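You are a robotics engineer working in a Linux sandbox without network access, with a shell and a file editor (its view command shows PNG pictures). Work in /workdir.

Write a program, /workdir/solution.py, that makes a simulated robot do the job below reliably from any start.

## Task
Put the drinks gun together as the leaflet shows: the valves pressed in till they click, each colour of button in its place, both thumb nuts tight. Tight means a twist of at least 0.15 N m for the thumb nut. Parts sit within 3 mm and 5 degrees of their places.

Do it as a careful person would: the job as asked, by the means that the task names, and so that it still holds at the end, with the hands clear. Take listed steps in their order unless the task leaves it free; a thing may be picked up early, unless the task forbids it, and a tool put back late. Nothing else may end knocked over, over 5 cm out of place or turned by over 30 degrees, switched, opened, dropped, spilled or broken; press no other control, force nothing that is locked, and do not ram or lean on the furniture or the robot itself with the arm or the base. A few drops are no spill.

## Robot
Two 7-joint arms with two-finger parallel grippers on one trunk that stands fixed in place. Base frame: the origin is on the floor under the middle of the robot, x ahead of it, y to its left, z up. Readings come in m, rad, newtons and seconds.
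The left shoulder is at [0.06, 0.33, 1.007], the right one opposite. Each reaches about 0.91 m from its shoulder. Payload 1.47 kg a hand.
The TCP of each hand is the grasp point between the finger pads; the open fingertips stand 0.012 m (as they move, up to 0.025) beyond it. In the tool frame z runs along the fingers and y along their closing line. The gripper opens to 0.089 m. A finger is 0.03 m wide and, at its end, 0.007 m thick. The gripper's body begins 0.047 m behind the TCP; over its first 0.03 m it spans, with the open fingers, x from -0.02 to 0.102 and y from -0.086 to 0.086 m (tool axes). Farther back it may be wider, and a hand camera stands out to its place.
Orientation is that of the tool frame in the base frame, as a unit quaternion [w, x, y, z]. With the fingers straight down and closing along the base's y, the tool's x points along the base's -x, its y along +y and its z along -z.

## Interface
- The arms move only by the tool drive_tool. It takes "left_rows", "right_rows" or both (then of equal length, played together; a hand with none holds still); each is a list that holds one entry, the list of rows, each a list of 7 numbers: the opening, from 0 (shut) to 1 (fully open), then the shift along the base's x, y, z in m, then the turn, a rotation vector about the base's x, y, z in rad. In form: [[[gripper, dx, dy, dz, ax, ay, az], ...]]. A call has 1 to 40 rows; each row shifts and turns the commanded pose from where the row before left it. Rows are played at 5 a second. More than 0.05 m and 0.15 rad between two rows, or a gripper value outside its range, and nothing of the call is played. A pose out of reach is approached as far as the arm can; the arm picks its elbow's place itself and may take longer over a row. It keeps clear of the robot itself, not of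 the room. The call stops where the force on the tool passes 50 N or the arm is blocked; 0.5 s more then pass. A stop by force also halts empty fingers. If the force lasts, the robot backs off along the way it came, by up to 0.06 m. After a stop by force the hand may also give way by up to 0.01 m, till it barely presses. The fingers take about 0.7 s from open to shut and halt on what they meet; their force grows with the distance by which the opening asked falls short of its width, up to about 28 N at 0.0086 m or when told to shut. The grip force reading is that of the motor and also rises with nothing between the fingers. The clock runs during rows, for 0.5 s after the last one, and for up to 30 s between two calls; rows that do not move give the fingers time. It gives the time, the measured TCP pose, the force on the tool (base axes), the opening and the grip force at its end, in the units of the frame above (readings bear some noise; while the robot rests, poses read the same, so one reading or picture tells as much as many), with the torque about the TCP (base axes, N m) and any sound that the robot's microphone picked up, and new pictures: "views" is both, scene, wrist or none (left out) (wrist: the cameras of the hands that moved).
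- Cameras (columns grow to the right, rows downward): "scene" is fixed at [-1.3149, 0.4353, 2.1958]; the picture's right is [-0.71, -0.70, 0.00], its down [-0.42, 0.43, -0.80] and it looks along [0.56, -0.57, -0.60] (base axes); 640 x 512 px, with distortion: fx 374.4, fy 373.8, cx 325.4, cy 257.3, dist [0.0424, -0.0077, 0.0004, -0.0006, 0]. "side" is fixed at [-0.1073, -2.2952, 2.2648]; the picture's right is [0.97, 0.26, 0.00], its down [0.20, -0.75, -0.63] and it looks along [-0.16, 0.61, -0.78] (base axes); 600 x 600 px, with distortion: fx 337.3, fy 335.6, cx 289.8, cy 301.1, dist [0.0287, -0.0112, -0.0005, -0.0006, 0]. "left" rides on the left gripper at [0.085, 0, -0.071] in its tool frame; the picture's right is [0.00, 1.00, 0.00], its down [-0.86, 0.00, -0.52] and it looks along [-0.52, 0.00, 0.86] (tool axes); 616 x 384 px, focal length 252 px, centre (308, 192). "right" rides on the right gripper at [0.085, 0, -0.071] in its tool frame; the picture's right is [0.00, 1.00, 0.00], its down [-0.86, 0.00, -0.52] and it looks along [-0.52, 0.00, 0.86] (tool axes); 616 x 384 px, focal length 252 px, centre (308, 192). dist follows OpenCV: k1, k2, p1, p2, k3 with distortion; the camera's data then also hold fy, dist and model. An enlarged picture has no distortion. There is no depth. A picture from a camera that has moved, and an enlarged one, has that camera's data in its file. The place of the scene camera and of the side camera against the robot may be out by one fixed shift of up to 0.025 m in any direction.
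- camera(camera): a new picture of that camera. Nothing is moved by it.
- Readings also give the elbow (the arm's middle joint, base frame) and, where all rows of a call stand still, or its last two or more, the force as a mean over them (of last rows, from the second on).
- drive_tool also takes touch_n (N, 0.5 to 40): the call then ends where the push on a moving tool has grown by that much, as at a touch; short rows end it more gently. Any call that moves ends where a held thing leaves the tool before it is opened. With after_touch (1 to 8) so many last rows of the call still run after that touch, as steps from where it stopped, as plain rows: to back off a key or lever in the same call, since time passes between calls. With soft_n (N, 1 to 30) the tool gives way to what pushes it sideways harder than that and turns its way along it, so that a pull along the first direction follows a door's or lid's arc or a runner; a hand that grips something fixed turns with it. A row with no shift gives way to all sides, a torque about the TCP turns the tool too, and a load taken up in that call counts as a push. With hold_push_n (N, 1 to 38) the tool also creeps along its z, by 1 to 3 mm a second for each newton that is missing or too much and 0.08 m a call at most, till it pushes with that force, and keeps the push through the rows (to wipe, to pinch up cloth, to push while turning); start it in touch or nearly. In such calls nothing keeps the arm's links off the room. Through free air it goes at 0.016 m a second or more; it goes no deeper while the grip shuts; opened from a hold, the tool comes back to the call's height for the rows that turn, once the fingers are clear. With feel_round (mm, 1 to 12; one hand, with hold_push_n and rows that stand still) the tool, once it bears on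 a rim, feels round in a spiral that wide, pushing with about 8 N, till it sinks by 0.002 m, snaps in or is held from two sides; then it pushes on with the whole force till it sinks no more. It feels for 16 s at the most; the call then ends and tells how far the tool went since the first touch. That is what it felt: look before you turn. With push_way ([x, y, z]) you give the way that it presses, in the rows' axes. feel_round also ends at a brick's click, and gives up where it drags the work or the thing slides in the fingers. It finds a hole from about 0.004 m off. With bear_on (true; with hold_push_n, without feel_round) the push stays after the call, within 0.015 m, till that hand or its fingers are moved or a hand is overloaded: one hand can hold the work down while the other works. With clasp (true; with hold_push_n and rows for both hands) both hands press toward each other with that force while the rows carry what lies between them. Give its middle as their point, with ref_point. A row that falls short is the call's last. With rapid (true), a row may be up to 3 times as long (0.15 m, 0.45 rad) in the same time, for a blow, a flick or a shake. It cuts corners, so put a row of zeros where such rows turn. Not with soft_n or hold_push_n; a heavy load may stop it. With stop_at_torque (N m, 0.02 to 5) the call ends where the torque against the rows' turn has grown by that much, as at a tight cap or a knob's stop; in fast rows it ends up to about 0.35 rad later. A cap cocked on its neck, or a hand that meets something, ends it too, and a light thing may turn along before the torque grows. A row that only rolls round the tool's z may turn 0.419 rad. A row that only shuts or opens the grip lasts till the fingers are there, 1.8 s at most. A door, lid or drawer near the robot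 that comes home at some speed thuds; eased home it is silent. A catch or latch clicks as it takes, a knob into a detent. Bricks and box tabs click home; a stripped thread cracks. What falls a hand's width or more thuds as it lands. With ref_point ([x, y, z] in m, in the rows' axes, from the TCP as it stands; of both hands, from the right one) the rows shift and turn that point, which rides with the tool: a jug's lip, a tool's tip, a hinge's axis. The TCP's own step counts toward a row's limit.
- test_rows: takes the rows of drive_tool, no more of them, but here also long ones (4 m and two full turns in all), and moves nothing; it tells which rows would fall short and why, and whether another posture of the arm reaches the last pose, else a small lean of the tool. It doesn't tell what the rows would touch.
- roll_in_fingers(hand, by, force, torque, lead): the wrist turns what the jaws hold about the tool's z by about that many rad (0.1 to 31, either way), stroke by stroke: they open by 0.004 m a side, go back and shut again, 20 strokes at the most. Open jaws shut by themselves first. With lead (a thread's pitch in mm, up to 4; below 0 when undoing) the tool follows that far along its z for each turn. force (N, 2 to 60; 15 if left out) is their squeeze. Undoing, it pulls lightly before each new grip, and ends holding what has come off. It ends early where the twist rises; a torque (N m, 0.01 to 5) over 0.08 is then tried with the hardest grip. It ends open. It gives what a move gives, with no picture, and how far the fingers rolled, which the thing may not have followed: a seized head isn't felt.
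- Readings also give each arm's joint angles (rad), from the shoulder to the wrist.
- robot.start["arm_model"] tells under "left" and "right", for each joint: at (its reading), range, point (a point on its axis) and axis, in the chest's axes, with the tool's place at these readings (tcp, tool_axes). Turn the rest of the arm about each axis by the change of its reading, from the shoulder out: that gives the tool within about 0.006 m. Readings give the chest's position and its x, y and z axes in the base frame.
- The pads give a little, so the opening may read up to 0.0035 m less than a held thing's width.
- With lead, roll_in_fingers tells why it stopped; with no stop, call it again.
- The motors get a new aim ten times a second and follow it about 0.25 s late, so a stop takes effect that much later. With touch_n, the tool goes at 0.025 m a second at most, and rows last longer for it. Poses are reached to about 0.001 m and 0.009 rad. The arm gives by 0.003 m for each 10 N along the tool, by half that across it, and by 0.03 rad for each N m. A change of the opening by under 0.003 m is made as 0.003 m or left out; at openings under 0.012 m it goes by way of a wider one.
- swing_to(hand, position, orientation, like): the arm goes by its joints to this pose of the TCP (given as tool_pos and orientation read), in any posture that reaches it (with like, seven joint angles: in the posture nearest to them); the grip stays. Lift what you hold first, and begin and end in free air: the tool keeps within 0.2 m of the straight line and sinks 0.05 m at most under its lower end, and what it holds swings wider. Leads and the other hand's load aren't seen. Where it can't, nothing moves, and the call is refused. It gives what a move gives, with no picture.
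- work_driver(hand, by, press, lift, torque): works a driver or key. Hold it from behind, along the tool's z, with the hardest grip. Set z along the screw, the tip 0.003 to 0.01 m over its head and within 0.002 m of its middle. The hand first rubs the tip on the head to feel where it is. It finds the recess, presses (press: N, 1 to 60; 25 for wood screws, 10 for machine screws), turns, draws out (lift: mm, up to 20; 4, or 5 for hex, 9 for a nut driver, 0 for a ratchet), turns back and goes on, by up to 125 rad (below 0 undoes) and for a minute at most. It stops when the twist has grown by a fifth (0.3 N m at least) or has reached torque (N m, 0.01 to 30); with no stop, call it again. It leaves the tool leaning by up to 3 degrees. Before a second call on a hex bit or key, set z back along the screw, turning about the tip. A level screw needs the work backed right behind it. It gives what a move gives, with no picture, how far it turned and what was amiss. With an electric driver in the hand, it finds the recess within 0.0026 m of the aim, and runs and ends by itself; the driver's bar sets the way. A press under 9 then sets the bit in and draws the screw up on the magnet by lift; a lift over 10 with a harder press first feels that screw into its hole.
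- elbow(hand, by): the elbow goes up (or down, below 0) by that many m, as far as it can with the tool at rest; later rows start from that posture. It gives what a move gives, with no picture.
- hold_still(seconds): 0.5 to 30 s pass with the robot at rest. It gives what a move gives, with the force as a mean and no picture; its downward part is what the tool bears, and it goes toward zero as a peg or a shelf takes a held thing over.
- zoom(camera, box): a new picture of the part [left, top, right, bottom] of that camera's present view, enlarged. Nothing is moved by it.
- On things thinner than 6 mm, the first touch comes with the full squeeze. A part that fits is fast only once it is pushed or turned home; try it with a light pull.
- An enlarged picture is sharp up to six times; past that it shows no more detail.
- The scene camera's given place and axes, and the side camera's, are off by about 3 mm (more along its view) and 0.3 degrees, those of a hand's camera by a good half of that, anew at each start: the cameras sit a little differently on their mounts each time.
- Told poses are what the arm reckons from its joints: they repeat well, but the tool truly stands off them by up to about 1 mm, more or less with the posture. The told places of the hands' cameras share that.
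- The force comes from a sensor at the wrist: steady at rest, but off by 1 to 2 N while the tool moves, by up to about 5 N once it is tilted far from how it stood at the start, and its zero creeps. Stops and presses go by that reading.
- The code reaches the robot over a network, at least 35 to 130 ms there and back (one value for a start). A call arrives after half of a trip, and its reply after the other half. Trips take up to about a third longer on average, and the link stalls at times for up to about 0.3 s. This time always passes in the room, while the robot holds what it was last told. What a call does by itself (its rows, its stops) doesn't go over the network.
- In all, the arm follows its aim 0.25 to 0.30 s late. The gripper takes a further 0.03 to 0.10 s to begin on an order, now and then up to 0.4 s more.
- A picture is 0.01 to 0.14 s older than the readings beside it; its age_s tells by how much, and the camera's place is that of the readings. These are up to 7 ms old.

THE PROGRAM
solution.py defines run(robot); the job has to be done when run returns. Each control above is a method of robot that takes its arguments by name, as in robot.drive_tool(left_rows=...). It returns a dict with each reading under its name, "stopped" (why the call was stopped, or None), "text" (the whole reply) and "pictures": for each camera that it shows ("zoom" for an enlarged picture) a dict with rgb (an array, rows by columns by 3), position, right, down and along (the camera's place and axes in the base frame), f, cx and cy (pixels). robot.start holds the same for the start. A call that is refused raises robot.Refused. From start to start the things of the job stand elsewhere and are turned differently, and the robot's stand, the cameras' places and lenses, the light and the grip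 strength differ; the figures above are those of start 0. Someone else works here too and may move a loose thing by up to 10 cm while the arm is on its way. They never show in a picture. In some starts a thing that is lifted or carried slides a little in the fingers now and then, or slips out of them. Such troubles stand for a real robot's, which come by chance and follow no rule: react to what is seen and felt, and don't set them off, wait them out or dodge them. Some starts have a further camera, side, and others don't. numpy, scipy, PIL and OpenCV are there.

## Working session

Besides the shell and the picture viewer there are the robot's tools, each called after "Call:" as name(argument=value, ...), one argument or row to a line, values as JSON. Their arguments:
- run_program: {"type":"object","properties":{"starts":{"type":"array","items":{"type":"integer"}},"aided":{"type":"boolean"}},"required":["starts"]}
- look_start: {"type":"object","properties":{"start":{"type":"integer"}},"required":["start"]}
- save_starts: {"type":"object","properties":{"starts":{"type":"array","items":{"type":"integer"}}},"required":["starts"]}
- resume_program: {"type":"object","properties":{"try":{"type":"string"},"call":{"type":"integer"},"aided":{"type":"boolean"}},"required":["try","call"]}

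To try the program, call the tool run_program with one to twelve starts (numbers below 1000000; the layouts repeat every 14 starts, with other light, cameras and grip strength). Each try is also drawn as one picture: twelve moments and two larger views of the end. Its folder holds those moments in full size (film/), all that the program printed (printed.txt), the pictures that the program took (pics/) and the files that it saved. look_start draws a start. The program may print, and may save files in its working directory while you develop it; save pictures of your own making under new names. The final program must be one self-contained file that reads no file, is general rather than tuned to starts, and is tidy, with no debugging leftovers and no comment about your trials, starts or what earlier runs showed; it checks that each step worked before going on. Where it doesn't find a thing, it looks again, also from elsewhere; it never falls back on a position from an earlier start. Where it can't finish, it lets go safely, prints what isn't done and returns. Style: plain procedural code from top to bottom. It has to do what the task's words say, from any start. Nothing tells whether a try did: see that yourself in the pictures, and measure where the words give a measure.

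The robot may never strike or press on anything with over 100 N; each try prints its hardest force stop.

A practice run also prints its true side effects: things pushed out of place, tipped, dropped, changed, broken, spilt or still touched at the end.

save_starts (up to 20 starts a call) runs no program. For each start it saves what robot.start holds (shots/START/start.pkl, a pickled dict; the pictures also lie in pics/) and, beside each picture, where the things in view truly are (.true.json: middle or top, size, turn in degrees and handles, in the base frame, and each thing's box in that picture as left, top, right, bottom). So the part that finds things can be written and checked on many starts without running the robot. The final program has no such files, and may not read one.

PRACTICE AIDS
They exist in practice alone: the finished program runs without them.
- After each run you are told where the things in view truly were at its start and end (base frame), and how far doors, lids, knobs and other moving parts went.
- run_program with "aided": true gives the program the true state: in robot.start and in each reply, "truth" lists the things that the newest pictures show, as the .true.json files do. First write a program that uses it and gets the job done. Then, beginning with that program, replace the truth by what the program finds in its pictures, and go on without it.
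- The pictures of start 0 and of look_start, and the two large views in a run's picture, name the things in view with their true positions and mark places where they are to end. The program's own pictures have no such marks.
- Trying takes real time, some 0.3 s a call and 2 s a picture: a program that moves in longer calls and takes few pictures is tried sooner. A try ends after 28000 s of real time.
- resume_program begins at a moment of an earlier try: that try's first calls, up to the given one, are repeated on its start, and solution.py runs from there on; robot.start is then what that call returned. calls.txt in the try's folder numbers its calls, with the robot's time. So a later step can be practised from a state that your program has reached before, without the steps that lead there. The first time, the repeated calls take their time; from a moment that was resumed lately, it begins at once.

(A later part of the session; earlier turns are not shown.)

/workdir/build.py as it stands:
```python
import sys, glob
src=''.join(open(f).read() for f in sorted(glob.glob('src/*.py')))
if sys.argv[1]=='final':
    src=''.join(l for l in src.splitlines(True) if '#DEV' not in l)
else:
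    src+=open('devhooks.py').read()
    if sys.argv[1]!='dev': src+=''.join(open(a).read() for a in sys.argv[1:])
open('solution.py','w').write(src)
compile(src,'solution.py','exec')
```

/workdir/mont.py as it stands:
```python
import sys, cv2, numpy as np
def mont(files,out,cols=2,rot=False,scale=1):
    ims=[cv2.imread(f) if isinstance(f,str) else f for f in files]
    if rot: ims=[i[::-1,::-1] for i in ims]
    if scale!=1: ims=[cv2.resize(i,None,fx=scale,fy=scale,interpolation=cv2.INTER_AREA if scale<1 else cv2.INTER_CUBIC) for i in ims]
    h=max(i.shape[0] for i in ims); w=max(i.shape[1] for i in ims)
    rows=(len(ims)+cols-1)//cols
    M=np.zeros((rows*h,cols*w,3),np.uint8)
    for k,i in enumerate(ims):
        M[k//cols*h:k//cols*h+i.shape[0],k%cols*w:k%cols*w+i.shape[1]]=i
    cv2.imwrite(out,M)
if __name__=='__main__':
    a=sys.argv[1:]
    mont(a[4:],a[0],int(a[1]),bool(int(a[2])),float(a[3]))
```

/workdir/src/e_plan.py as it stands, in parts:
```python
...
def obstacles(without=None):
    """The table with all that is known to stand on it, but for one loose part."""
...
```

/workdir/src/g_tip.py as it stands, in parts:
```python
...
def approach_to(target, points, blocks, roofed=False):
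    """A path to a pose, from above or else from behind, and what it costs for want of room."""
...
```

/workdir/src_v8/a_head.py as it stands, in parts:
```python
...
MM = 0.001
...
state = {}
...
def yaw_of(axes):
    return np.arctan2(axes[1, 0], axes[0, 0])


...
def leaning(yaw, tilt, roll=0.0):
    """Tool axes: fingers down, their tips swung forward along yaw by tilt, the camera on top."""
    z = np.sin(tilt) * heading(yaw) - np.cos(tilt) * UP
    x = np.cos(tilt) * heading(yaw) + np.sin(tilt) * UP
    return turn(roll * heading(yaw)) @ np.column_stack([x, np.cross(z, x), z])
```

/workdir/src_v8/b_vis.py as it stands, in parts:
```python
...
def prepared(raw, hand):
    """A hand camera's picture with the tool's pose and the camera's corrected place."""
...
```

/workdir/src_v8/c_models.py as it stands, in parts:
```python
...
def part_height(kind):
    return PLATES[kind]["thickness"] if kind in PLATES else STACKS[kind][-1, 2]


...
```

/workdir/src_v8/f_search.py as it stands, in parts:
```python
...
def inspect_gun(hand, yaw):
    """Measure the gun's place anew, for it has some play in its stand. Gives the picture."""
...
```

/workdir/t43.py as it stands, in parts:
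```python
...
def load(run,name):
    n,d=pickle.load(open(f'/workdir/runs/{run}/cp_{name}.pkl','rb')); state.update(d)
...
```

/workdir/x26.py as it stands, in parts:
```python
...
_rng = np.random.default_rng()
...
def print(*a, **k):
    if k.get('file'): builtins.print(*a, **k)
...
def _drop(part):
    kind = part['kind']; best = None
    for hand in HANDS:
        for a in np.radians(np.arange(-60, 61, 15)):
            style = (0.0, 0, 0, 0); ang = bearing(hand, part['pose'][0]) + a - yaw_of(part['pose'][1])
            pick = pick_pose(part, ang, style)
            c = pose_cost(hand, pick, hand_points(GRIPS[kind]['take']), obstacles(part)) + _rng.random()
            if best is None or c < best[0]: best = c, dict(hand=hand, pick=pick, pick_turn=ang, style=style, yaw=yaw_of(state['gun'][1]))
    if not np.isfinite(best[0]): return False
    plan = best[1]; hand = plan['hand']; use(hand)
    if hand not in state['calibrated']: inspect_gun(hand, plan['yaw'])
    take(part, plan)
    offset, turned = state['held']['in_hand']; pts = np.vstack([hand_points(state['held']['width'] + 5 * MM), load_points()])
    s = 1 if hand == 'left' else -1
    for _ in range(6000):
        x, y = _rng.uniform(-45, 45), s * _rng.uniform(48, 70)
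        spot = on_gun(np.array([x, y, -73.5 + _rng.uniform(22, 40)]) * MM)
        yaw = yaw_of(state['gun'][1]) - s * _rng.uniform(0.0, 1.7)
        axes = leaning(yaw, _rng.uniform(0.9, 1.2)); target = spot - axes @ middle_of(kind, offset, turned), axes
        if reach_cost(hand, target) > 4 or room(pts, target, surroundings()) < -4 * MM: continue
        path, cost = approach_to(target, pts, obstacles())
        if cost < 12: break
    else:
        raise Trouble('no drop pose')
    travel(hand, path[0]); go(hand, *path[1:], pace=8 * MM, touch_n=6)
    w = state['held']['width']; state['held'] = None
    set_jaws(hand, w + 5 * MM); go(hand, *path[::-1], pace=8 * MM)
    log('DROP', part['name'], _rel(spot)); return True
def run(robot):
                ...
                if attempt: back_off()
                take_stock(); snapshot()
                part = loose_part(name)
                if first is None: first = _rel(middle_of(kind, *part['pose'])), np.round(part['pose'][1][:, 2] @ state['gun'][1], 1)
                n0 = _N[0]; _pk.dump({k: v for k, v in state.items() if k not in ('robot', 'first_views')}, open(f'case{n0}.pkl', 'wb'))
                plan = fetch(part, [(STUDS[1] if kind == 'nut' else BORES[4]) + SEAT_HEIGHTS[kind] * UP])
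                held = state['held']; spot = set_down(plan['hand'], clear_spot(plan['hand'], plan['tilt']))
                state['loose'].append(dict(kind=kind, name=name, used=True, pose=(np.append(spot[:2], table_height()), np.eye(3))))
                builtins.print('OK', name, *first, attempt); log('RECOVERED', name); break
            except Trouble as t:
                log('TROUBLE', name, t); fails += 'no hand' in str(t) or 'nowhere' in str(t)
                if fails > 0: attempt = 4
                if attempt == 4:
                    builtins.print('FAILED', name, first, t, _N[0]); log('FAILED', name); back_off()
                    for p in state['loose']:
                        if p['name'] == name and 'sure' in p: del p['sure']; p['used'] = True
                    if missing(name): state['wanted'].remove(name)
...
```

View /workdir/pics/r1.png

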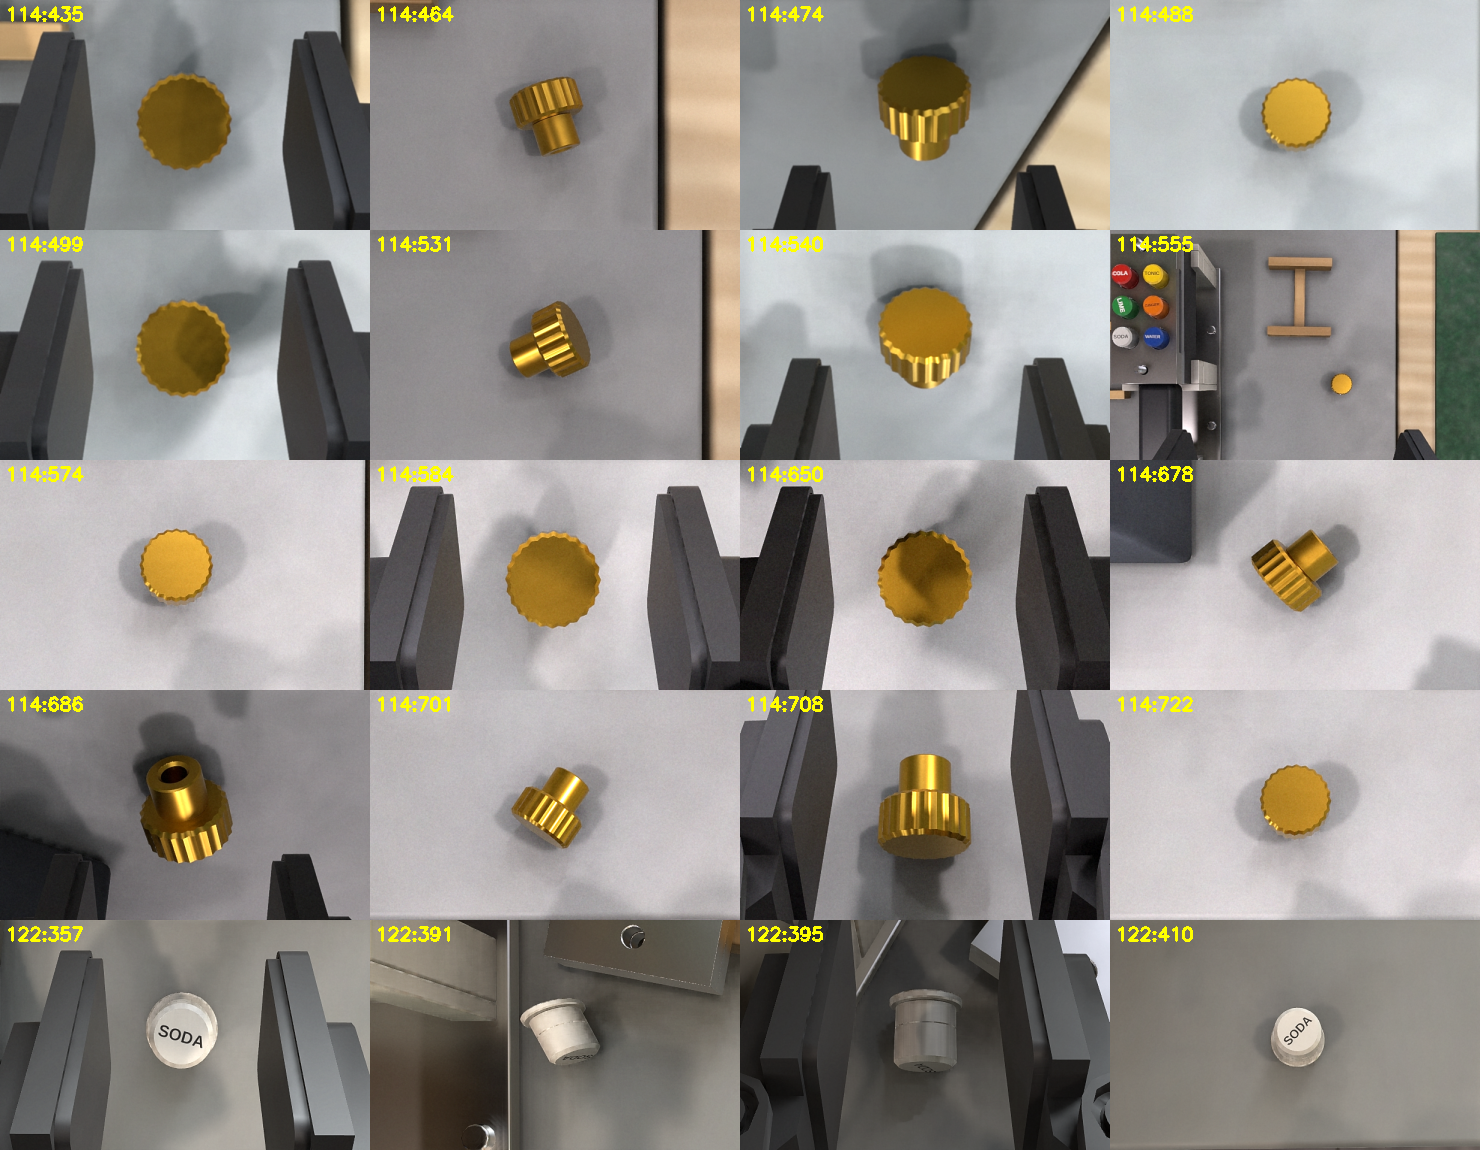

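```bash
cd /workdir && python3 - <<'EOF'
s=open('x26.py').read()
s=s.replace("kind = part['kind']; best = None","kind = part['kind']; best = None; upright = _rng.random() < 0.65")
s=s.replace("style = (0.0, 0, 0, 0)","style = (1.0 if upright else 0.0, 0, 0, 0)")
s=s.replace("x, y = _rng.uniform(-45, 45), s * _rng.uniform(48, 70)","x, y = _rng.uniform(-216, -182), _rng.uniform(-20, 20)")
s=s.replace("-73.5 + _rng.uniform(22, 40)","-73.5 + (part_height(kind) / 2 / MM + 1.5 if upright else _rng.uniform(16, 22))")
s=s.replace("yaw = yaw_of(state['gun'][1]) - s * _rng.uniform(0.0, 1.7)","yaw = yaw_of(state['gun'][1]) - s * _rng.uniform(0.0, 1.2)")
s=s.replace("leaning(yaw, _rng.uniform(0.9, 1.2))","leaning(yaw, 1.0 if upright else 1.15)")
s=s.replace("approach_to(target, pts, obstacles())\n        if cost < 12: break","approach_to(target, pts, obstacles(), True)\n        if cost < 16: break")
s=s.replace("builtins.print('OK', name, *first, attempt)","inspect_gun(plan['hand'], yaw_of(state['gun'][1])); builtins.print('OK', name, *first, attempt, np.round(state['gun'][0] / MM, 1))")
open('x28.py','w').write(s)
EOF
python3 build.py x28.py
```

```text
(no output)
```

Call:
run_program(
  starts=[3,7],
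  aided=true,
)

```text
start 3: the program ran to its end; ended at 660 s after 402 calls; force stops 0; side effects: none; picture: runs/059_start3/film.png
truly, at the start (base frame, m): red button middle [0.583, -0.043, 0.738], turned -66.0 degrees; yellow button middle [0.51, -0.148, 0.738], turned -100.0 degrees; green button middle [0.653, -0.144, 0.738], turned -87.0 degrees; orange button middle [0.55, -0.12, 0.738], turned -106.0 degrees; white button middle [0.673, -0.041, 0.738], turned -73.0 degrees; blue button middle [0.601, -0.137, 0.738], turned -106.0 degrees; retainer plate middle [0.783, 0.126, 0.744], turned -82.0 degrees; face plate middle [0.772, -0.093, 0.747], turned -98.0 degrees; valve cartridge middle [0.626, 0.238, 0.749], turned -88.0 degrees; valve cartridge middle [0.628, 0.196, 0.749], turned -88.0 degrees; valve cartridge middle [0.629, 0.154, 0.749], turned -88.0 degrees; valve cartridge middle [0.668, 0.239, 0.749], turned -88.0 degrees; valve cartridge middle [0.67, 0.198, 0.749], turned -88.0 degrees; valve cartridge middle [0.671, 0.156, 0.749], turned -88.0 degrees; thumb nut middle [0.77, 0.232, 0.741], turned -78.0 degrees; thumb nut middle [0.7, -0.177, 0.741], turned -79.0 degrees
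truly, at the end (base frame, m): red button middle [0.583, -0.043, 0.738], turned -66.0 degrees; yellow button middle [0.51, -0.148, 0.738], turned -100.0 degrees; green button middle [0.653, -0.144, 0.738], turned -87.0 degrees; orange button middle [0.55, -0.12, 0.738], turned -106.0 degrees; white button middle [0.673, -0.041, 0.738], turned -73.0 degrees; blue button middle [0.521, 0.092, 0.738], turned -17.0 degrees; retainer plate middle [0.783, 0.126, 0.744], turned -82.0 degrees; face plate middle [0.772, -0.093, 0.747], turned -98.0 degrees; valve cartridge middle [0.626, 0.238, 0.749], turned -88.0 degrees; valve cartridge middle [0.628, 0.196, 0.749], turned -88.0 degrees; valve cartridge middle [0.595, -0.16, 0.745], turned -17.0 degrees; valve cartridge middle [0.668, 0.24, 0.749], turned -88.0 degrees; valve cartridge middle [0.67, 0.198, 0.749], turned -88.0 degrees; valve cartridge middle [0.522, 0.165, 0.745], turned -108.0 degrees; thumb nut middle [0.77, 0.232, 0.741], turned -78.0 degrees; thumb nut middle [0.52, -0.058, 0.741], turned -83.0 degrees
OK nut [-215.    3.  -62.] [0. 0. 1.] 0 [755.   14.5 803.3]
OK blue button [-213.    9.  -65.] [0. 0. 1.] 0 [754.7  14.6 803.3]
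OK valve [-210.   19.  -58.] [0. 0. 1.] 0 [754.9  14.5 803.3]
OK valve [-221.   13.  -66.] [-1.   0.2 -0. ] 0 [755.   14.5 803.3]

start 7: the program ran to its end; ended at 784 s after 470 calls; force stops 0; side effects: none; picture: runs/059_start7/film.png
truly, at the start (base frame, m): red button middle [0.637, -0.132, 0.738], turned -81.0 degrees; yellow button middle [0.549, -0.162, 0.738], turned -79.0 degrees; green button middle [0.583, -0.056, 0.738], turned -95.0 degrees; orange button middle [0.754, -0.199, 0.738], turned -108.0 degrees; white button middle [0.633, -0.068, 0.738], turned -96.0 degrees; blue button middle [0.62, -0.191, 0.738], turned -101.0 degrees; retainer plate middle [0.777, 0.129, 0.744], turned -87.0 degrees; face plate middle [0.742, -0.1, 0.747], turned -101.0 degrees; valve cartridge middle [0.618, 0.251, 0.749], turned -90.0 degrees; valve cartridge middle [0.618, 0.209, 0.749], turned -90.0 degrees; valve cartridge middle [0.618, 0.167, 0.749], turned -90.0 degrees; valve cartridge middle [0.66, 0.251, 0.749], turned -90.0 degrees; valve cartridge middle [0.66, 0.209, 0.749], turned -90.0 degrees; valve cartridge middle [0.66, 0.167, 0.749], turned -90.0 degrees; thumb nut middle [0.66, 0.091, 0.741], turned -124.0 degrees; thumb nut middle [0.703, -0.185, 0.741], turned -124.0 degrees
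truly, at the end (base frame, m): red button middle [0.637, -0.132, 0.738], turned -81.0 degrees; yellow button middle [0.549, -0.162, 0.738], turned -79.0 degrees; green button middle [0.571, -0.112, 0.738], turned -132.0 degrees; orange button middle [0.546, 0.166, 0.738], turned -34.0 degrees; white button middle [0.633, -0.068, 0.738], turned -96.0 degrees; blue button middle [0.62, -0.191, 0.738], turned -101.0 degrees; retainer plate middle [0.777, 0.129, 0.744], turned -87.0 degrees; face plate middle [0.742, -0.1, 0.747], turned -101.0 degrees; valve cartridge middle [0.618, 0.251, 0.749], turned -90.0 degrees; valve cartridge middle [0.521, 0.214, 0.745], turned -99.0 degrees; valve cartridge middle [0.618, 0.167, 0.749], turned -90.0 degrees; valve cartridge middle [0.66, 0.251, 0.749], turned -90.0 degrees; valve cartridge middle [0.66, 0.209, 0.749], turned -90.0 degrees; valve cartridge middle [0.52, 0.091, 0.745], turned -133.0 degrees; thumb nut middle [0.66, 0.091, 0.741], turned -124.0 degrees; thumb nut middle [0.521, -0.086, 0.741], turned -163.0 degrees
OK valve [-216.   19.  -58.] [0. 0. 1.] 0 [754.6  13.9 803.4]
OK nut [-211.  -18.  -62.] [-0.5 -0.9  0. ] 0 [755.6  14.4 803.4]
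OK orange button [-211.  -13.  -65.] [0. 0. 1.] 0 [754.6  13.8 803.4]
OK green button [-203.   -3.  -65.] [0. 0. 1.] 0 [754.5  13.7 803.4]
OK valve [-213.  -18.  -58.] [0. 0. 1.] 0 [754.5  13.8 803.4]
```

```bash
cd /workdir && rm -rf src_v9 && cp -r src src_v9 && awk 'length>120 && !/#DEV/' src/*.py; python3 build.py final && cp solution.py final_v4.py && wc -l solution.py && grep -nE "DEV|[^.]log\(|trace\(|keep\(|snapshot|checkpoint|open\(|pickle|truth" solution.py; python3 -c "import solution" && diff final_v3.py solution.py | grep -c '^[<>]'; python3 - <<'EOF'
import ast,re
s=open('/workdir/solution.py').read(); t=ast.parse(s)
names=[n.name for n in t.body if isinstance(n,ast.FunctionDef)]+[x.id for n in t.body if isinstance(n,ast.Assign) for x in n.targets if isinstance(x,ast.Name)]
print('unused:',[n for n in names if len(re.findall(r'\b'+n+r'\b',s))<2])
EOF
```

```text
2099 solution.py
37
unused: ['run']
```

Call:
run_program(
  starts=[128,129,130,131,132,133,134,135,136,137,138,139],
)

```text
start 128: the program ran to its end; ended at 673 s after 507 calls; force stops 0; side effects: none; picture: runs/060_start128/film.png
truly, at the start (base frame, m): red button middle [0.649, -0.148, 0.738], turned -98.0 degrees; yellow button middle [0.566, -0.196, 0.738], turned -73.0 degrees; green button middle [0.606, -0.048, 0.738], turned -119.0 degrees; orange button middle [0.554, -0.078, 0.738], turned -68.0 degrees; white button middle [0.638, -0.108, 0.738], turned -73.0 degrees; blue button middle [0.697, -0.11, 0.738], turned -84.0 degrees; retainer plate middle [0.719, 0.118, 0.744], turned -88.0 degrees; face plate middle [0.792, -0.116, 0.747], turned -91.0 degrees; valve cartridge middle [0.528, 0.203, 0.749], turned -63.0 degrees; valve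 cartridge middle [0.547, 0.166, 0.749], turned -63.0 degrees; valve cartridge middle [0.566, 0.129, 0.749], turned -63.0 degrees; valve cartridge middle [0.565, 0.222, 0.749], turned -63.0 degrees; valve cartridge middle [0.584, 0.185, 0.749], turned -63.0 degrees; valve cartridge middle [0.603, 0.148, 0.749], turned -63.0 degrees; thumb nut middle [0.685, 0.235, 0.741], turned -69.0 degrees; thumb nut middle [0.811, -0.186, 0.741], turned -57.0 degrees
truly, at the end (base frame, m): red button middle [0.78, 0.027, 0.82], turned -88.0 degrees; yellow button middle [0.78, 0.002, 0.819], turned -93.0 degrees; green button middle [0.755, 0.028, 0.819], turned -99.0 degrees; orange button middle [0.755, 0.002, 0.82], turned -93.0 degrees; white button middle [0.73, 0.028, 0.819], turned -97.0 degrees; blue button middle [0.73, 0.003, 0.819], turned -95.0 degrees; retainer plate middle [0.755, 0.015, 0.806], turned -90.0 degrees; face plate middle [0.755, 0.014, 0.814], turned -91.0 degrees; valve cartridge middle [0.78, 0.027, 0.804], turned -63.0 degrees; valve cartridge middle [0.78, 0.002, 0.803], turned -79.0 degrees; valve cartridge middle [0.755, 0.027, 0.803], turned -64.0 degrees; valve cartridge middle [0.755, 0.002, 0.804], turned -78.0 degrees; valve cartridge middle [0.73, 0.002, 0.803], turned -79.0 degrees; thumb nut middle [0.806, 0.014, 0.83], turned -116.0 degrees; thumb nut middle [0.704, 0.015, 0.83], turned -44.0 degrees; shipping label middle [0.698, 0.355, 0.805], turned -90.0 degrees
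green button: it is no longer where it was seen
The drinks gun is put together.

start 129: the program ran to its end; ended at 1035 s after 753 calls; force stops 0; side effects: none; picture: runs/060_start129/film.png
truly, at the start (base frame, m): red button middle [0.583, -0.043, 0.738], turned -66.0 degrees; yellow button middle [0.51, -0.148, 0.738], turned -100.0 degrees; green button middle [0.653, -0.144, 0.738], turned -87.0 degrees; orange button middle [0.55, -0.12, 0.738], turned -106.0 degrees; white button middle [0.673, -0.041, 0.738], turned -73.0 degrees; blue button middle [0.601, -0.137, 0.738], turned -106.0 degrees; retainer plate middle [0.783, 0.126, 0.744], turned -82.0 degrees; face plate middle [0.772, -0.093, 0.747], turned -98.0 degrees; valve cartridge middle [0.626, 0.238, 0.749], turned -88.0 degrees; valve cartridge middle [0.628, 0.196, 0.749], turned -88.0 degrees; valve cartridge middle [0.629, 0.154, 0.749], turned -88.0 degrees; valve cartridge middle [0.668, 0.239, 0.749], turned -88.0 degrees; valve cartridge middle [0.67, 0.198, 0.749], turned -88.0 degrees; valve cartridge middle [0.671, 0.156, 0.749], turned -88.0 degrees; thumb nut middle [0.77, 0.232, 0.741], turned -78.0 degrees; thumb nut middle [0.7, -0.177, 0.741], turned -79.0 degrees
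truly, at the end (base frame, m): red button middle [0.78, 0.027, 0.82], turned -86.0 degrees; yellow button middle [0.78, 0.002, 0.82], turned -95.0 degrees; green button middle [0.755, 0.028, 0.819], turned -94.0 degrees; orange button middle [0.754, 0.003, 0.819], turned -102.0 degrees; white button middle [0.73, 0.028, 0.819], turned -87.0 degrees; blue button middle [0.729, 0.003, 0.819], turned -95.0 degrees; retainer plate middle [0.755, 0.015, 0.806], turned -90.0 degrees; face plate middle [0.754, 0.015, 0.814], turned -90.0 degrees; valve cartridge middle [0.755, 0.002, 0.803], turned -103.0 degrees; valve cartridge middle [0.78, 0.002, 0.804], turned -103.0 degrees; valve cartridge middle [0.78, 0.027, 0.804], turned -88.0 degrees; valve cartridge middle [0.73, 0.002, 0.803], turned -118.0 degrees; valve cartridge middle [0.73, 0.027, 0.803], turned 124.0 degrees; valve cartridge middle [0.755, 0.027, 0.803], turned -72.0 degrees; thumb nut middle [0.806, 0.014, 0.83], turned -139.0 degrees; thumb nut middle [0.704, 0.015, 0.83], turned -83.0 degrees
valve: the part slipped out of the fingers
valve: swing_to was refused: it found no way there; nothing moved
valve: swing_to was refused: it found no way there; nothing moved
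valve: swing_to was refused: it found no way there; nothing moved
valve: swing_to was refused: it found no way there; nothing moved
valve: swing_to was refused: it found no way there; nothing moved
The drinks gun is put together.

start 130: the program ran to its end; ended at 763 s after 511 calls; force stops 0; side effects: none; picture: runs/060_start130/film.png
truly, at the start (base frame, m): red button middle [0.675, -0.13, 0.738], turned -101.0 degrees; yellow button middle [0.591, -0.173, 0.738], turned -111.0 degrees; green button middle [0.683, -0.07, 0.738], turned -80.0 degrees; orange button middle [0.526, -0.086, 0.738], turned -100.0 degrees; white button middle [0.624, -0.058, 0.738], turned -117.0 degrees; blue button middle [0.655, -0.175, 0.738], turned -74.0 degrees; retainer plate middle [0.755, 0.132, 0.744], turned -87.0 degrees; face plate middle [0.782, -0.103, 0.747], turned -74.0 degrees; valve cartridge middle [0.592, 0.213, 0.749], turned -86.0 degrees; valve cartridge middle [0.595, 0.172, 0.749], turned -86.0 degrees; valve cartridge middle [0.598, 0.13, 0.749], turned -86.0 degrees; valve cartridge middle [0.634, 0.217, 0.749], turned -86.0 degrees; valve cartridge middle [0.637, 0.175, 0.749], turned -86.0 degrees; valve cartridge middle [0.64, 0.133, 0.749], turned -86.0 degrees; thumb nut middle [0.748, 0.213, 0.741], turned -94.0 degrees; thumb nut middle [0.77, -0.195, 0.741], turned -82.0 degrees
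truly, at the end (base frame, m): red button middle [0.78, 0.027, 0.82], turned -94.0 degrees; yellow button middle [0.779, 0.002, 0.819], turned -94.0 degrees; green button middle [0.755, 0.028, 0.819], turned -91.0 degrees; orange button middle [0.754, 0.003, 0.819], turned -98.0 degrees; white button middle [0.729, 0.028, 0.819], turned -94.0 degrees; blue button middle [0.729, 0.003, 0.819], turned -100.0 degrees; retainer plate middle [0.755, 0.014, 0.806], turned -91.0 degrees; face plate middle [0.755, 0.014, 0.814], turned -91.0 degrees; valve cartridge middle [0.755, 0.002, 0.803], turned -117.0 degrees; valve cartridge middle [0.78, 0.002, 0.803], turned -100.0 degrees; valve cartridge middle [0.78, 0.027, 0.804], turned -86.0 degrees; valve cartridge middle [0.73, 0.002, 0.803], turned -101.0 degrees; valve cartridge middle [0.73, 0.027, 0.803], turned -85.0 degrees; valve cartridge middle [0.755, 0.027, 0.803], turned -85.0 degrees; thumb nut middle [0.806, 0.014, 0.83], turned -144.0 degrees; thumb nut middle [0.704, 0.015, 0.83], turned -70.0 degrees
The drinks gun is put together.

start 131: the program ran to its end; ended at 910 s after 596 calls; force stops 0; side effects: none; picture: runs/060_start131/film.png
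truly, at the start (base frame, m): red button middle [0.539, -0.062, 0.738], turned -67.0 degrees; yellow button middle [0.656, -0.143, 0.738], turned -73.0 degrees; green button middle [0.589, -0.084, 0.738], turned -102.0 degrees; orange button middle [0.524, -0.146, 0.738], turned -122.0 degrees; white button middle [0.651, -0.094, 0.738], turned -73.0 degrees; blue button middle [0.7, -0.04, 0.738], turned -95.0 degrees; retainer plate middle [0.718, 0.123, 0.744], turned -103.0 degrees; face plate middle [0.746, -0.113, 0.747], turned -90.0 degrees; valve cartridge middle [0.569, 0.199, 0.749], turned -102.0 degrees; valve cartridge middle [0.56, 0.158, 0.749], turned -102.0 degrees; valve cartridge middle [0.551, 0.116, 0.749], turned -102.0 degrees; valve cartridge middle [0.61, 0.19, 0.749], turned -102.0 degrees; valve cartridge middle [0.601, 0.149, 0.749], turned -102.0 degrees; valve cartridge middle [0.592, 0.108, 0.749], turned -102.0 degrees; thumb nut middle [0.749, 0.207, 0.741], turned -89.0 degrees; thumb nut middle [0.705, -0.186, 0.741], turned -100.0 degrees
truly, at the end (base frame, m): red button middle [0.78, 0.027, 0.82], turned -69.0 degrees; yellow button middle [0.78, 0.003, 0.82], turned -87.0 degrees; green button middle [0.755, 0.027, 0.82], turned -87.0 degrees; orange button middle [0.755, 0.002, 0.82], turned -94.0 degrees; white button middle [0.73, 0.027, 0.819], turned -100.0 degrees; blue button middle [0.73, 0.003, 0.819], turned -90.0 degrees; retainer plate middle [0.755, 0.014, 0.806], turned -90.0 degrees; face plate middle [0.755, 0.014, 0.814], turned -90.0 degrees; valve cartridge middle [0.78, 0.027, 0.804], turned -103.0 degrees; valve cartridge middle [0.78, 0.002, 0.804], turned -120.0 degrees; valve cartridge middle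 [0.755, 0.002, 0.804], turned -133.0 degrees; valve cartridge middle [0.73, 0.027, 0.803], turned -103.0 degrees; valve cartridge middle [0.73, 0.002, 0.803], turned -118.0 degrees; thumb nut middle [0.806, 0.014, 0.83], turned -120.0 degrees; thumb nut middle [0.704, 0.015, 0.83], turned -106.0 degrees; shipping label middle [0.698, 0.355, 0.805], turned -90.0 degrees
nut: the fingers did not shut on it
The drinks gun is put together.

start 132: the program ran to its end; ended at 823 s after 568 calls; force stops 0; side effects: none; picture: runs/060_start132/film.png
truly, at the start (base frame, m): red button middle [0.54, -0.077, 0.738], turned -81.0 degrees; yellow button middle [0.562, -0.189, 0.738], turned -56.0 degrees; green button middle [0.586, -0.094, 0.738], turned -77.0 degrees; orange button middle [0.632, -0.189, 0.738], turned -69.0 degrees; white button middle [0.652, -0.096, 0.738], turned -73.0 degrees; blue button middle [0.578, -0.132, 0.738], turned -92.0 degrees; retainer plate middle [0.694, 0.118, 0.744], turned -75.0 degrees; face plate middle [0.759, -0.097, 0.747], turned -89.0 degrees; valve cartridge middle [0.522, 0.196, 0.749], turned -81.0 degrees; valve cartridge middle [0.528, 0.155, 0.749], turned -81.0 degrees; valve cartridge middle [0.535, 0.113, 0.749], turned -81.0 degrees; valve cartridge middle [0.563, 0.203, 0.749], turned -81.0 degrees; valve cartridge middle [0.57, 0.161, 0.749], turned -81.0 degrees; valve cartridge middle [0.577, 0.12, 0.749], turned -81.0 degrees; thumb nut middle [0.665, 0.206, 0.741], turned -120.0 degrees; thumb nut middle [0.756, -0.167, 0.741], turned -109.0 degrees
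truly, at the end (base frame, m): red button middle [0.78, 0.027, 0.819], turned -83.0 degrees; yellow button middle [0.779, 0.002, 0.819], turned -97.0 degrees; green button middle [0.755, 0.028, 0.819], turned -86.0 degrees; orange button middle [0.754, 0.003, 0.82], turned -98.0 degrees; white button middle [0.73, 0.028, 0.819], turned -86.0 degrees; blue button middle [0.729, 0.003, 0.819], turned -91.0 degrees; retainer plate middle [0.755, 0.015, 0.806], turned -91.0 degrees; face plate middle [0.754, 0.015, 0.814], turned -91.0 degrees; valve cartridge middle [0.755, 0.002, 0.804], turned -112.0 degrees; valve cartridge middle [0.78, 0.002, 0.803], turned -112.0 degrees; valve cartridge middle [0.78, 0.027, 0.803], turned -81.0 degrees; valve cartridge middle [0.73, 0.002, 0.803], turned -111.0 degrees; valve cartridge middle [0.73, 0.027, 0.803], turned -81.0 degrees; valve cartridge middle [0.755, 0.027, 0.803], turned -81.0 degrees; thumb nut middle [0.806, 0.014, 0.83], turned -145.0 degrees; thumb nut middle [0.704, 0.015, 0.83], turned -113.0 degrees
green button: it is no longer where it was seen
The drinks gun is put together.

start 133: the program ran to its end; ended at 812 s after 551 calls; force stops 0; side effects: none; picture: runs/060_start133/film.png
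truly, at the start (base frame, m): red button middle [0.637, -0.132, 0.738], turned -81.0 degrees; yellow button middle [0.549, -0.162, 0.738], turned -79.0 degrees; green button middle [0.583, -0.056, 0.738], turned -95.0 degrees; orange button middle [0.754, -0.199, 0.738], turned -108.0 degrees; white button middle [0.633, -0.068, 0.738], turned -96.0 degrees; blue button middle [0.62, -0.191, 0.738], turned -101.0 degrees; retainer plate middle [0.777, 0.13, 0.744], turned -87.0 degrees; face plate middle [0.742, -0.099, 0.747], turned -101.0 degrees; valve cartridge middle [0.618, 0.251, 0.749], turned -90.0 degrees; valve cartridge middle [0.618, 0.209, 0.749], turned -90.0 degrees; valve cartridge middle [0.618, 0.167, 0.749], turned -90.0 degrees; valve cartridge middle [0.66, 0.251, 0.749], turned -90.0 degrees; valve cartridge middle [0.66, 0.209, 0.749], turned -90.0 degrees; valve cartridge middle [0.66, 0.167, 0.749], turned -90.0 degrees; thumb nut middle [0.66, 0.091, 0.741], turned -124.0 degrees; thumb nut middle [0.703, -0.185, 0.741], turned -124.0 degrees
truly, at the end (base frame, m): red button middle [0.78, 0.028, 0.82], turned -89.0 degrees; yellow button middle [0.78, 0.003, 0.82], turned -100.0 degrees; green button middle [0.755, 0.028, 0.819], turned -89.0 degrees; orange button middle [0.754, 0.003, 0.819], turned -101.0 degrees; white button middle [0.729, 0.028, 0.819], turned -88.0 degrees; blue button middle [0.729, 0.003, 0.819], turned -100.0 degrees; retainer plate middle [0.754, 0.015, 0.806], turned -91.0 degrees; face plate middle [0.754, 0.015, 0.814], turned -91.0 degrees; valve cartridge middle [0.755, 0.002, 0.803], turned -121.0 degrees; valve cartridge middle [0.78, 0.002, 0.804], turned -102.0 degrees; valve cartridge middle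 [0.78, 0.027, 0.804], turned -91.0 degrees; valve cartridge middle [0.73, 0.003, 0.803], turned -91.0 degrees; valve cartridge middle [0.73, 0.028, 0.803], turned -90.0 degrees; valve cartridge middle [0.755, 0.027, 0.803], turned -90.0 degrees; thumb nut middle [0.806, 0.015, 0.83], turned -140.0 degrees; thumb nut middle [0.704, 0.015, 0.83], turned -128.0 degrees
The drinks gun is put together.

start 134: the program ran to its end; ended at 704 s after 498 calls; force stops 0; side effects: none; picture: runs/060_start134/film.png
truly, at the start (base frame, m): red button middle [0.689, -0.184, 0.738], turned -68.0 degrees; yellow button middle [0.543, -0.092, 0.738], turned -108.0 degrees; green button middle [0.668, -0.146, 0.738], turned -92.0 degrees; orange button middle [0.607, -0.175, 0.738], turned -98.0 degrees; white button middle [0.631, -0.053, 0.738], turned -95.0 degrees; blue button middle [0.641, -0.102, 0.738], turned -97.0 degrees; retainer plate middle [0.761, 0.114, 0.744], turned -78.0 degrees; face plate middle [0.778, -0.088, 0.747], turned -74.0 degrees; valve cartridge middle [0.577, 0.226, 0.749], turned -75.0 degrees; valve cartridge middle [0.588, 0.185, 0.749], turned -75.0 degrees; valve cartridge middle [0.599, 0.145, 0.749], turned -75.0 degrees; valve cartridge middle [0.618, 0.237, 0.749], turned -75.0 degrees; valve cartridge middle [0.629, 0.196, 0.749], turned -75.0 degrees; valve cartridge middle [0.64, 0.156, 0.749], turned -75.0 degrees; thumb nut middle [0.711, 0.193, 0.741], turned -101.0 degrees; thumb nut middle [0.729, -0.162, 0.741], turned -92.0 degrees
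truly, at the end (base frame, m): red button middle [0.78, 0.027, 0.819], turned -91.0 degrees; yellow button middle [0.78, 0.002, 0.819], turned -96.0 degrees; green button middle [0.755, 0.028, 0.819], turned -94.0 degrees; orange button middle [0.755, 0.002, 0.819], turned -113.0 degrees; white button middle [0.73, 0.028, 0.819], turned -95.0 degrees; blue button middle [0.73, 0.003, 0.819], turned -95.0 degrees; retainer plate middle [0.755, 0.015, 0.806], turned -91.0 degrees; face plate middle [0.755, 0.014, 0.814], turned -91.0 degrees; valve cartridge middle [0.755, 0.002, 0.803], turned -105.0 degrees; valve cartridge middle [0.78, 0.002, 0.803], turned -91.0 degrees; valve cartridge middle [0.78, 0.027, 0.803], turned -75.0 degrees; valve cartridge middle [0.73, 0.002, 0.803], turned -105.0 degrees; valve cartridge middle [0.73, 0.027, 0.803], turned -76.0 degrees; valve cartridge middle [0.755, 0.027, 0.803], turned -75.0 degrees; thumb nut middle [0.806, 0.014, 0.83], turned -148.0 degrees; thumb nut middle [0.704, 0.015, 0.83], turned -92.0 degrees
The drinks gun is put together.

start 135: the program ran to its end; ended at 366 s after 305 calls; force stops 0; side effects: none; picture: runs/060_start135/film.png
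truly, at the start (base frame, m): red button middle [0.649, -0.138, 0.738], turned -91.0 degrees; yellow button middle [0.547, -0.164, 0.738], turned -112.0 degrees; green button middle [0.534, -0.077, 0.738], turned -86.0 degrees; orange button middle [0.615, -0.19, 0.738], turned -101.0 degrees; white button middle [0.623, -0.059, 0.738], turned -113.0 degrees; blue button middle [0.583, -0.086, 0.738], turned -94.0 degrees; retainer plate middle [0.766, 0.135, 0.744], turned -101.0 degrees; face plate middle [0.754, -0.097, 0.747], turned -85.0 degrees; valve cartridge middle [0.614, 0.207, 0.749], turned -115.0 degrees; valve cartridge middle [0.597, 0.169, 0.749], turned -115.0 degrees; valve cartridge middle [0.579, 0.131, 0.749], turned -115.0 degrees; valve cartridge middle [0.652, 0.19, 0.749], turned -115.0 degrees; valve cartridge middle [0.635, 0.151, 0.749], turned -115.0 degrees; valve cartridge middle [0.617, 0.113, 0.749], turned -115.0 degrees; thumb nut middle [0.758, 0.212, 0.741], turned -121.0 degrees; thumb nut middle [0.686, -0.189, 0.741], turned -81.0 degrees
truly, at the end (base frame, m): red button middle [0.649, -0.138, 0.738], turned -91.0 degrees; yellow button middle [0.547, -0.164, 0.738], turned -112.0 degrees; green button middle [0.534, -0.077, 0.738], turned -86.0 degrees; orange button middle [0.615, -0.19, 0.738], turned -101.0 degrees; white button middle [0.623, -0.059, 0.738], turned -113.0 degrees; blue button middle [0.583, -0.086, 0.738], turned -94.0 degrees; retainer plate middle [0.766, 0.135, 0.744], turned -101.0 degrees; face plate middle [0.754, -0.097, 0.747], turned -85.0 degrees; valve cartridge middle [0.754, 0.028, 0.803], turned -115.0 degrees; valve cartridge middle [0.779, 0.003, 0.803], turned -129.0 degrees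; valve cartridge middle [0.78, 0.028, 0.803], turned -114.0 degrees; valve cartridge middle [0.652, 0.19, 0.749], turned -115.0 degrees; valve cartridge middle [0.635, 0.151, 0.749], turned -115.0 degrees; valve cartridge middle [0.537, 0.213, 0.736], turned 82.0 degrees; thumb nut middle [0.758, 0.212, 0.741], turned -121.0 degrees; thumb nut middle [0.686, -0.189, 0.741], turned -81.0 degrees
valve: the part slipped out of the fingers
valve: swing_to was refused: it found no way there; nothing moved
valve: swing_to was refused: it found no way there; nothing moved
valve: swing_to was refused: it found no way there; nothing moved
valve: swing_to was refused: it found no way there; nothing moved
valve: swing_to was refused: it found no way there; nothing moved
valve: swing_to was refused: it found no way there; nothing moved
valve: swing_to was refused: it found no way there; nothing moved
valve: swing_to was refused: it found no way there; nothing moved
Stopped: the valve could not be fitted. Not done: valve, valve, valve, retainer, red button, yellow button, green button, orange button, white button, blue button, face plate, nut, nut.

start 136: the program ran to its end; ended at 725 s after 511 calls; force stops 0; side effects: none; picture: runs/060_start136/film.png
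truly, at the start (base frame, m): red button middle [0.636, -0.136, 0.738], turned -111.0 degrees; yellow button middle [0.51, -0.053, 0.738], turned -83.0 degrees; green button middle [0.602, -0.043, 0.738], turned -57.0 degrees; orange button middle [0.529, -0.159, 0.738], turned -63.0 degrees; white button middle [0.644, -0.076, 0.738], turned -103.0 degrees; blue button middle [0.677, -0.201, 0.738], turned -90.0 degrees; retainer plate middle [0.774, 0.114, 0.744], turned -92.0 degrees; face plate middle [0.759, -0.088, 0.747], turned -101.0 degrees; valve cartridge middle [0.614, 0.178, 0.749], turned -82.0 degrees; valve cartridge middle [0.62, 0.137, 0.749], turned -82.0 degrees; valve cartridge middle [0.626, 0.095, 0.749], turned -82.0 degrees; valve cartridge middle [0.656, 0.184, 0.749], turned -82.0 degrees; valve cartridge middle [0.662, 0.143, 0.749], turned -82.0 degrees; valve cartridge middle [0.668, 0.101, 0.749], turned -82.0 degrees; thumb nut middle [0.767, 0.243, 0.741], turned -88.0 degrees; thumb nut middle [0.723, -0.191, 0.741], turned -85.0 degrees
truly, at the end (base frame, m): red button middle [0.78, 0.027, 0.82], turned -82.0 degrees; yellow button middle [0.78, 0.002, 0.819], turned -96.0 degrees; green button middle [0.755, 0.028, 0.819], turned -91.0 degrees; orange button middle [0.754, 0.003, 0.819], turned -93.0 degrees; white button middle [0.73, 0.028, 0.819], turned -87.0 degrees; blue button middle [0.73, 0.003, 0.819], turned -102.0 degrees; retainer plate middle [0.754, 0.015, 0.806], turned -90.0 degrees; face plate middle [0.755, 0.015, 0.814], turned -91.0 degrees; valve cartridge middle [0.78, 0.027, 0.804], turned -82.0 degrees; valve cartridge middle [0.78, 0.002, 0.803], turned -96.0 degrees; valve cartridge middle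 [0.755, 0.027, 0.803], turned -77.0 degrees; valve cartridge middle [0.755, 0.002, 0.803], turned -113.0 degrees; valve cartridge middle [0.73, 0.027, 0.803], turned -84.0 degrees; valve cartridge middle [0.73, 0.002, 0.803], turned -96.0 degrees; thumb nut middle [0.806, 0.014, 0.83], turned -166.0 degrees; thumb nut middle [0.704, 0.015, 0.83], turned -89.0 degrees
The drinks gun is put together.

start 137: the program ran to its end; ended at 768 s after 519 calls; force stops 0; side effects: none; picture: runs/060_start137/film.png
truly, at the start (base frame, m): red button middle [0.552, -0.097, 0.738], turned -79.0 degrees; yellow button middle [0.526, -0.17, 0.738], turned -94.0 degrees; green button middle [0.518, 0.027, 0.738], turned -111.0 degrees; orange button middle [0.631, -0.196, 0.738], turned -66.0 degrees; white button middle [0.628, -0.053, 0.738], turned -95.0 degrees; blue button middle [0.586, -0.146, 0.738], turned -118.0 degrees; retainer plate middle [0.782, 0.118, 0.744], turned -77.0 degrees; face plate middle [0.756, -0.102, 0.747], turned -74.0 degrees; valve cartridge middle [0.577, 0.22, 0.749], turned -115.0 degrees; valve cartridge middle [0.559, 0.182, 0.749], turned -115.0 degrees; valve cartridge middle [0.541, 0.144, 0.749], turned -115.0 degrees; valve cartridge middle [0.615, 0.202, 0.749], turned -115.0 degrees; valve cartridge middle [0.597, 0.164, 0.749], turned -115.0 degrees; valve cartridge middle [0.579, 0.126, 0.749], turned -115.0 degrees; thumb nut middle [0.677, 0.113, 0.741], turned -98.0 degrees; thumb nut middle [0.725, -0.193, 0.741], turned -99.0 degrees
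truly, at the end (base frame, m): red button middle [0.78, 0.027, 0.819], turned -89.0 degrees; yellow button middle [0.78, 0.002, 0.819], turned -100.0 degrees; green button middle [0.755, 0.028, 0.819], turned -94.0 degrees; orange button middle [0.755, 0.003, 0.819], turned -99.0 degrees; white button middle [0.73, 0.028, 0.819], turned -96.0 degrees; blue button middle [0.73, 0.003, 0.819], turned -96.0 degrees; retainer plate middle [0.755, 0.015, 0.806], turned -91.0 degrees; face plate middle [0.755, 0.015, 0.814], turned -91.0 degrees; valve cartridge middle [0.73, 0.027, 0.803], turned -131.0 degrees; valve cartridge middle [0.755, 0.027, 0.803], turned -132.0 degrees; valve cartridge middle [0.78, 0.027, 0.803], turned -115.0 degrees; valve cartridge middle [0.73, 0.002, 0.803], turned -130.0 degrees; valve cartridge middle [0.755, 0.002, 0.803], turned -129.0 degrees; valve cartridge middle [0.78, 0.002, 0.803], turned -130.0 degrees; thumb nut middle [0.806, 0.014, 0.83], turned -121.0 degrees; thumb nut middle [0.704, 0.015, 0.83], turned -87.0 degrees
nut: it is no longer where it was seen
The drinks gun is put together.

start 138: the program ran to its end; ended at 737 s after 515 calls; force stops 0; side effects: none; picture: runs/060_start138/film.png
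truly, at the start (base frame, m): red button middle [0.679, -0.13, 0.738], turned -108.0 degrees; yellow button middle [0.54, -0.086, 0.738], turned -128.0 degrees; green button middle [0.52, -0.02, 0.738], turned -96.0 degrees; orange button middle [0.588, -0.19, 0.738], turned -110.0 degrees; white button middle [0.61, -0.063, 0.738], turned -98.0 degrees; blue button middle [0.68, -0.046, 0.738], turned -93.0 degrees; retainer plate middle [0.755, 0.115, 0.744], turned -103.0 degrees; face plate middle [0.776, -0.107, 0.747], turned -76.0 degrees; valve cartridge middle [0.54, 0.221, 0.749], turned -79.0 degrees; valve cartridge middle [0.548, 0.18, 0.749], turned -79.0 degrees; valve cartridge middle [0.556, 0.139, 0.749], turned -79.0 degrees; valve cartridge middle [0.581, 0.23, 0.749], turned -79.0 degrees; valve cartridge middle [0.589, 0.188, 0.749], turned -79.0 degrees; valve cartridge middle [0.597, 0.147, 0.749], turned -79.0 degrees; thumb nut middle [0.748, 0.216, 0.741], turned -57.0 degrees; thumb nut middle [0.754, -0.2, 0.741], turned -83.0 degrees
truly, at the end (base frame, m): red button middle [0.78, 0.027, 0.82], turned -100.0 degrees; yellow button middle [0.78, 0.002, 0.82], turned -92.0 degrees; green button middle [0.755, 0.027, 0.819], turned -98.0 degrees; orange button middle [0.755, 0.002, 0.819], turned -103.0 degrees; white button middle [0.73, 0.027, 0.82], turned -94.0 degrees; blue button middle [0.729, 0.002, 0.819], turned -86.0 degrees; retainer plate middle [0.755, 0.014, 0.806], turned -91.0 degrees; face plate middle [0.755, 0.015, 0.814], turned -91.0 degrees; valve cartridge middle [0.78, 0.027, 0.804], turned -95.0 degrees; valve cartridge middle [0.78, 0.002, 0.804], turned -94.0 degrees; valve cartridge middle [0.755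, 0.027, 0.803], turned -94.0 degrees; valve cartridge middle [0.73, 0.027, 0.804], turned -80.0 degrees; valve cartridge middle [0.73, 0.002, 0.803], turned -92.0 degrees; thumb nut middle [0.806, 0.014, 0.83], turned -89.0 degrees; thumb nut middle [0.704, 0.015, 0.83], turned -50.0 degrees; shipping label middle [0.698, 0.355, 0.805], turned -90.0 degrees
The drinks gun is put together.

start 139: the program ran to its end; ended at 877 s after 648 calls; force stops 0; side effects: none; picture: runs/060_start139/film.png
truly, at the start (base frame, m): red button middle [0.419, 0.322, 0.738], turned -83.0 degrees; yellow button middle [0.556, 0.368, 0.738], turned -37.0 degrees; green button middle [0.349, 0.376, 0.738], turned -61.0 degrees; orange button middle [0.541, 0.264, 0.738], turned -75.0 degrees; white button middle [0.518, 0.426, 0.738], turned -28.0 degrees; blue button middle [0.482, 0.324, 0.738], turned -56.0 degrees; retainer plate middle [0.459, 0.623, 0.744], turned -40.0 degrees; face plate middle [0.618, 0.455, 0.747], turned -45.0 degrees; valve cartridge middle [0.266, 0.542, 0.749], turned -42.0 degrees; valve cartridge middle [0.297, 0.514, 0.749], turned -42.0 degrees; valve cartridge middle [0.329, 0.486, 0.749], turned -42.0 degrees; valve cartridge middle [0.294, 0.573, 0.749], turned -42.0 degrees; valve cartridge middle [0.325, 0.545, 0.749], turned -42.0 degrees; valve cartridge middle [0.357, 0.517, 0.749], turned -42.0 degrees; thumb nut middle [0.299, 0.67, 0.741], turned -24.0 degrees; thumb nut middle [0.666, 0.389, 0.741], turned -40.0 degrees
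truly, at the end (base frame, m): red button middle [0.531, 0.571, 0.819], turned -44.0 degrees; yellow button middle [0.549, 0.553, 0.819], turned -49.0 degrees; green button middle [0.514, 0.553, 0.819], turned -49.0 degrees; orange button middle [0.531, 0.536, 0.819], turned -51.0 degrees; white button middle [0.496, 0.536, 0.819], turned -50.0 degrees; blue button middle [0.513, 0.518, 0.82], turned -49.0 degrees; retainer plate middle [0.523, 0.545, 0.806], turned -46.0 degrees; face plate middle [0.523, 0.545, 0.814], turned -46.0 degrees; valve cartridge middle [0.532, 0.571, 0.803], turned -12.0 degrees; valve cartridge middle [0.55, 0.553, 0.803], turned -12.0 degrees; valve cartridge middle [0.514, 0.553, 0.803], turned 2.0 degrees; valve cartridge middle [0.532, 0.536, 0.803], turned 18.0 degrees; valve cartridge middle [0.496, 0.536, 0.803], turned 3.0 degrees; valve cartridge middle [0.514, 0.518, 0.804], turned -26.0 degrees; thumb nut middle [0.559, 0.58, 0.83], turned -132.0 degrees; thumb nut middle [0.487, 0.509, 0.83], turned -30.0 degrees
orange button: it is no longer where it was seen
white button: the fingers met something on their way to it
The drinks gun is put together.
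```

```bash
cd /workdir && python3 - <<'EOF'
from dev import *
import json,os
for s,a,b in ((135,120,305),):
    L=[l.split() for l in open(f'/workdir/runs/060_start{s}/calls.txt')]
    t=[float(l[1]) for l in L]
    print(' '.join((f"[{L[i][0]}]" if i%10==9 or L[i][3]=='swing_to' else '')+f"{'Z' if L[i][3]=='zoom' else 'T' if L[i][3]=='test_rows' else ('S' if L[i][3]=='swing_to' else '')+str(round(t[i]-t[i-1],1))}" for i in range(a,b)))
for s,lo,hi in ((135,135,300),):
    for f in sorted(glob.glob(f'runs/060_start{s}/pics/*_zoom.json')):
        n=int(os.path.basename(f)[:3])
        if lo<n<hi:
            d=json.load(open(f)); d['rgb']=np.zeros((2,2,3)); p=prepared(d,'left')
            print(n,np.round(p['tcp'],2),round(yaw_of(p['tool']),2),round(p['tool'][2,0],2),end=' | ')
EOF
```

```text
Traceback (most recent call last):
  File "<stdin>", line 6, in <module>
  File "<stdin>", line 6, in <genexpr>
IndexError: list index out of range
```

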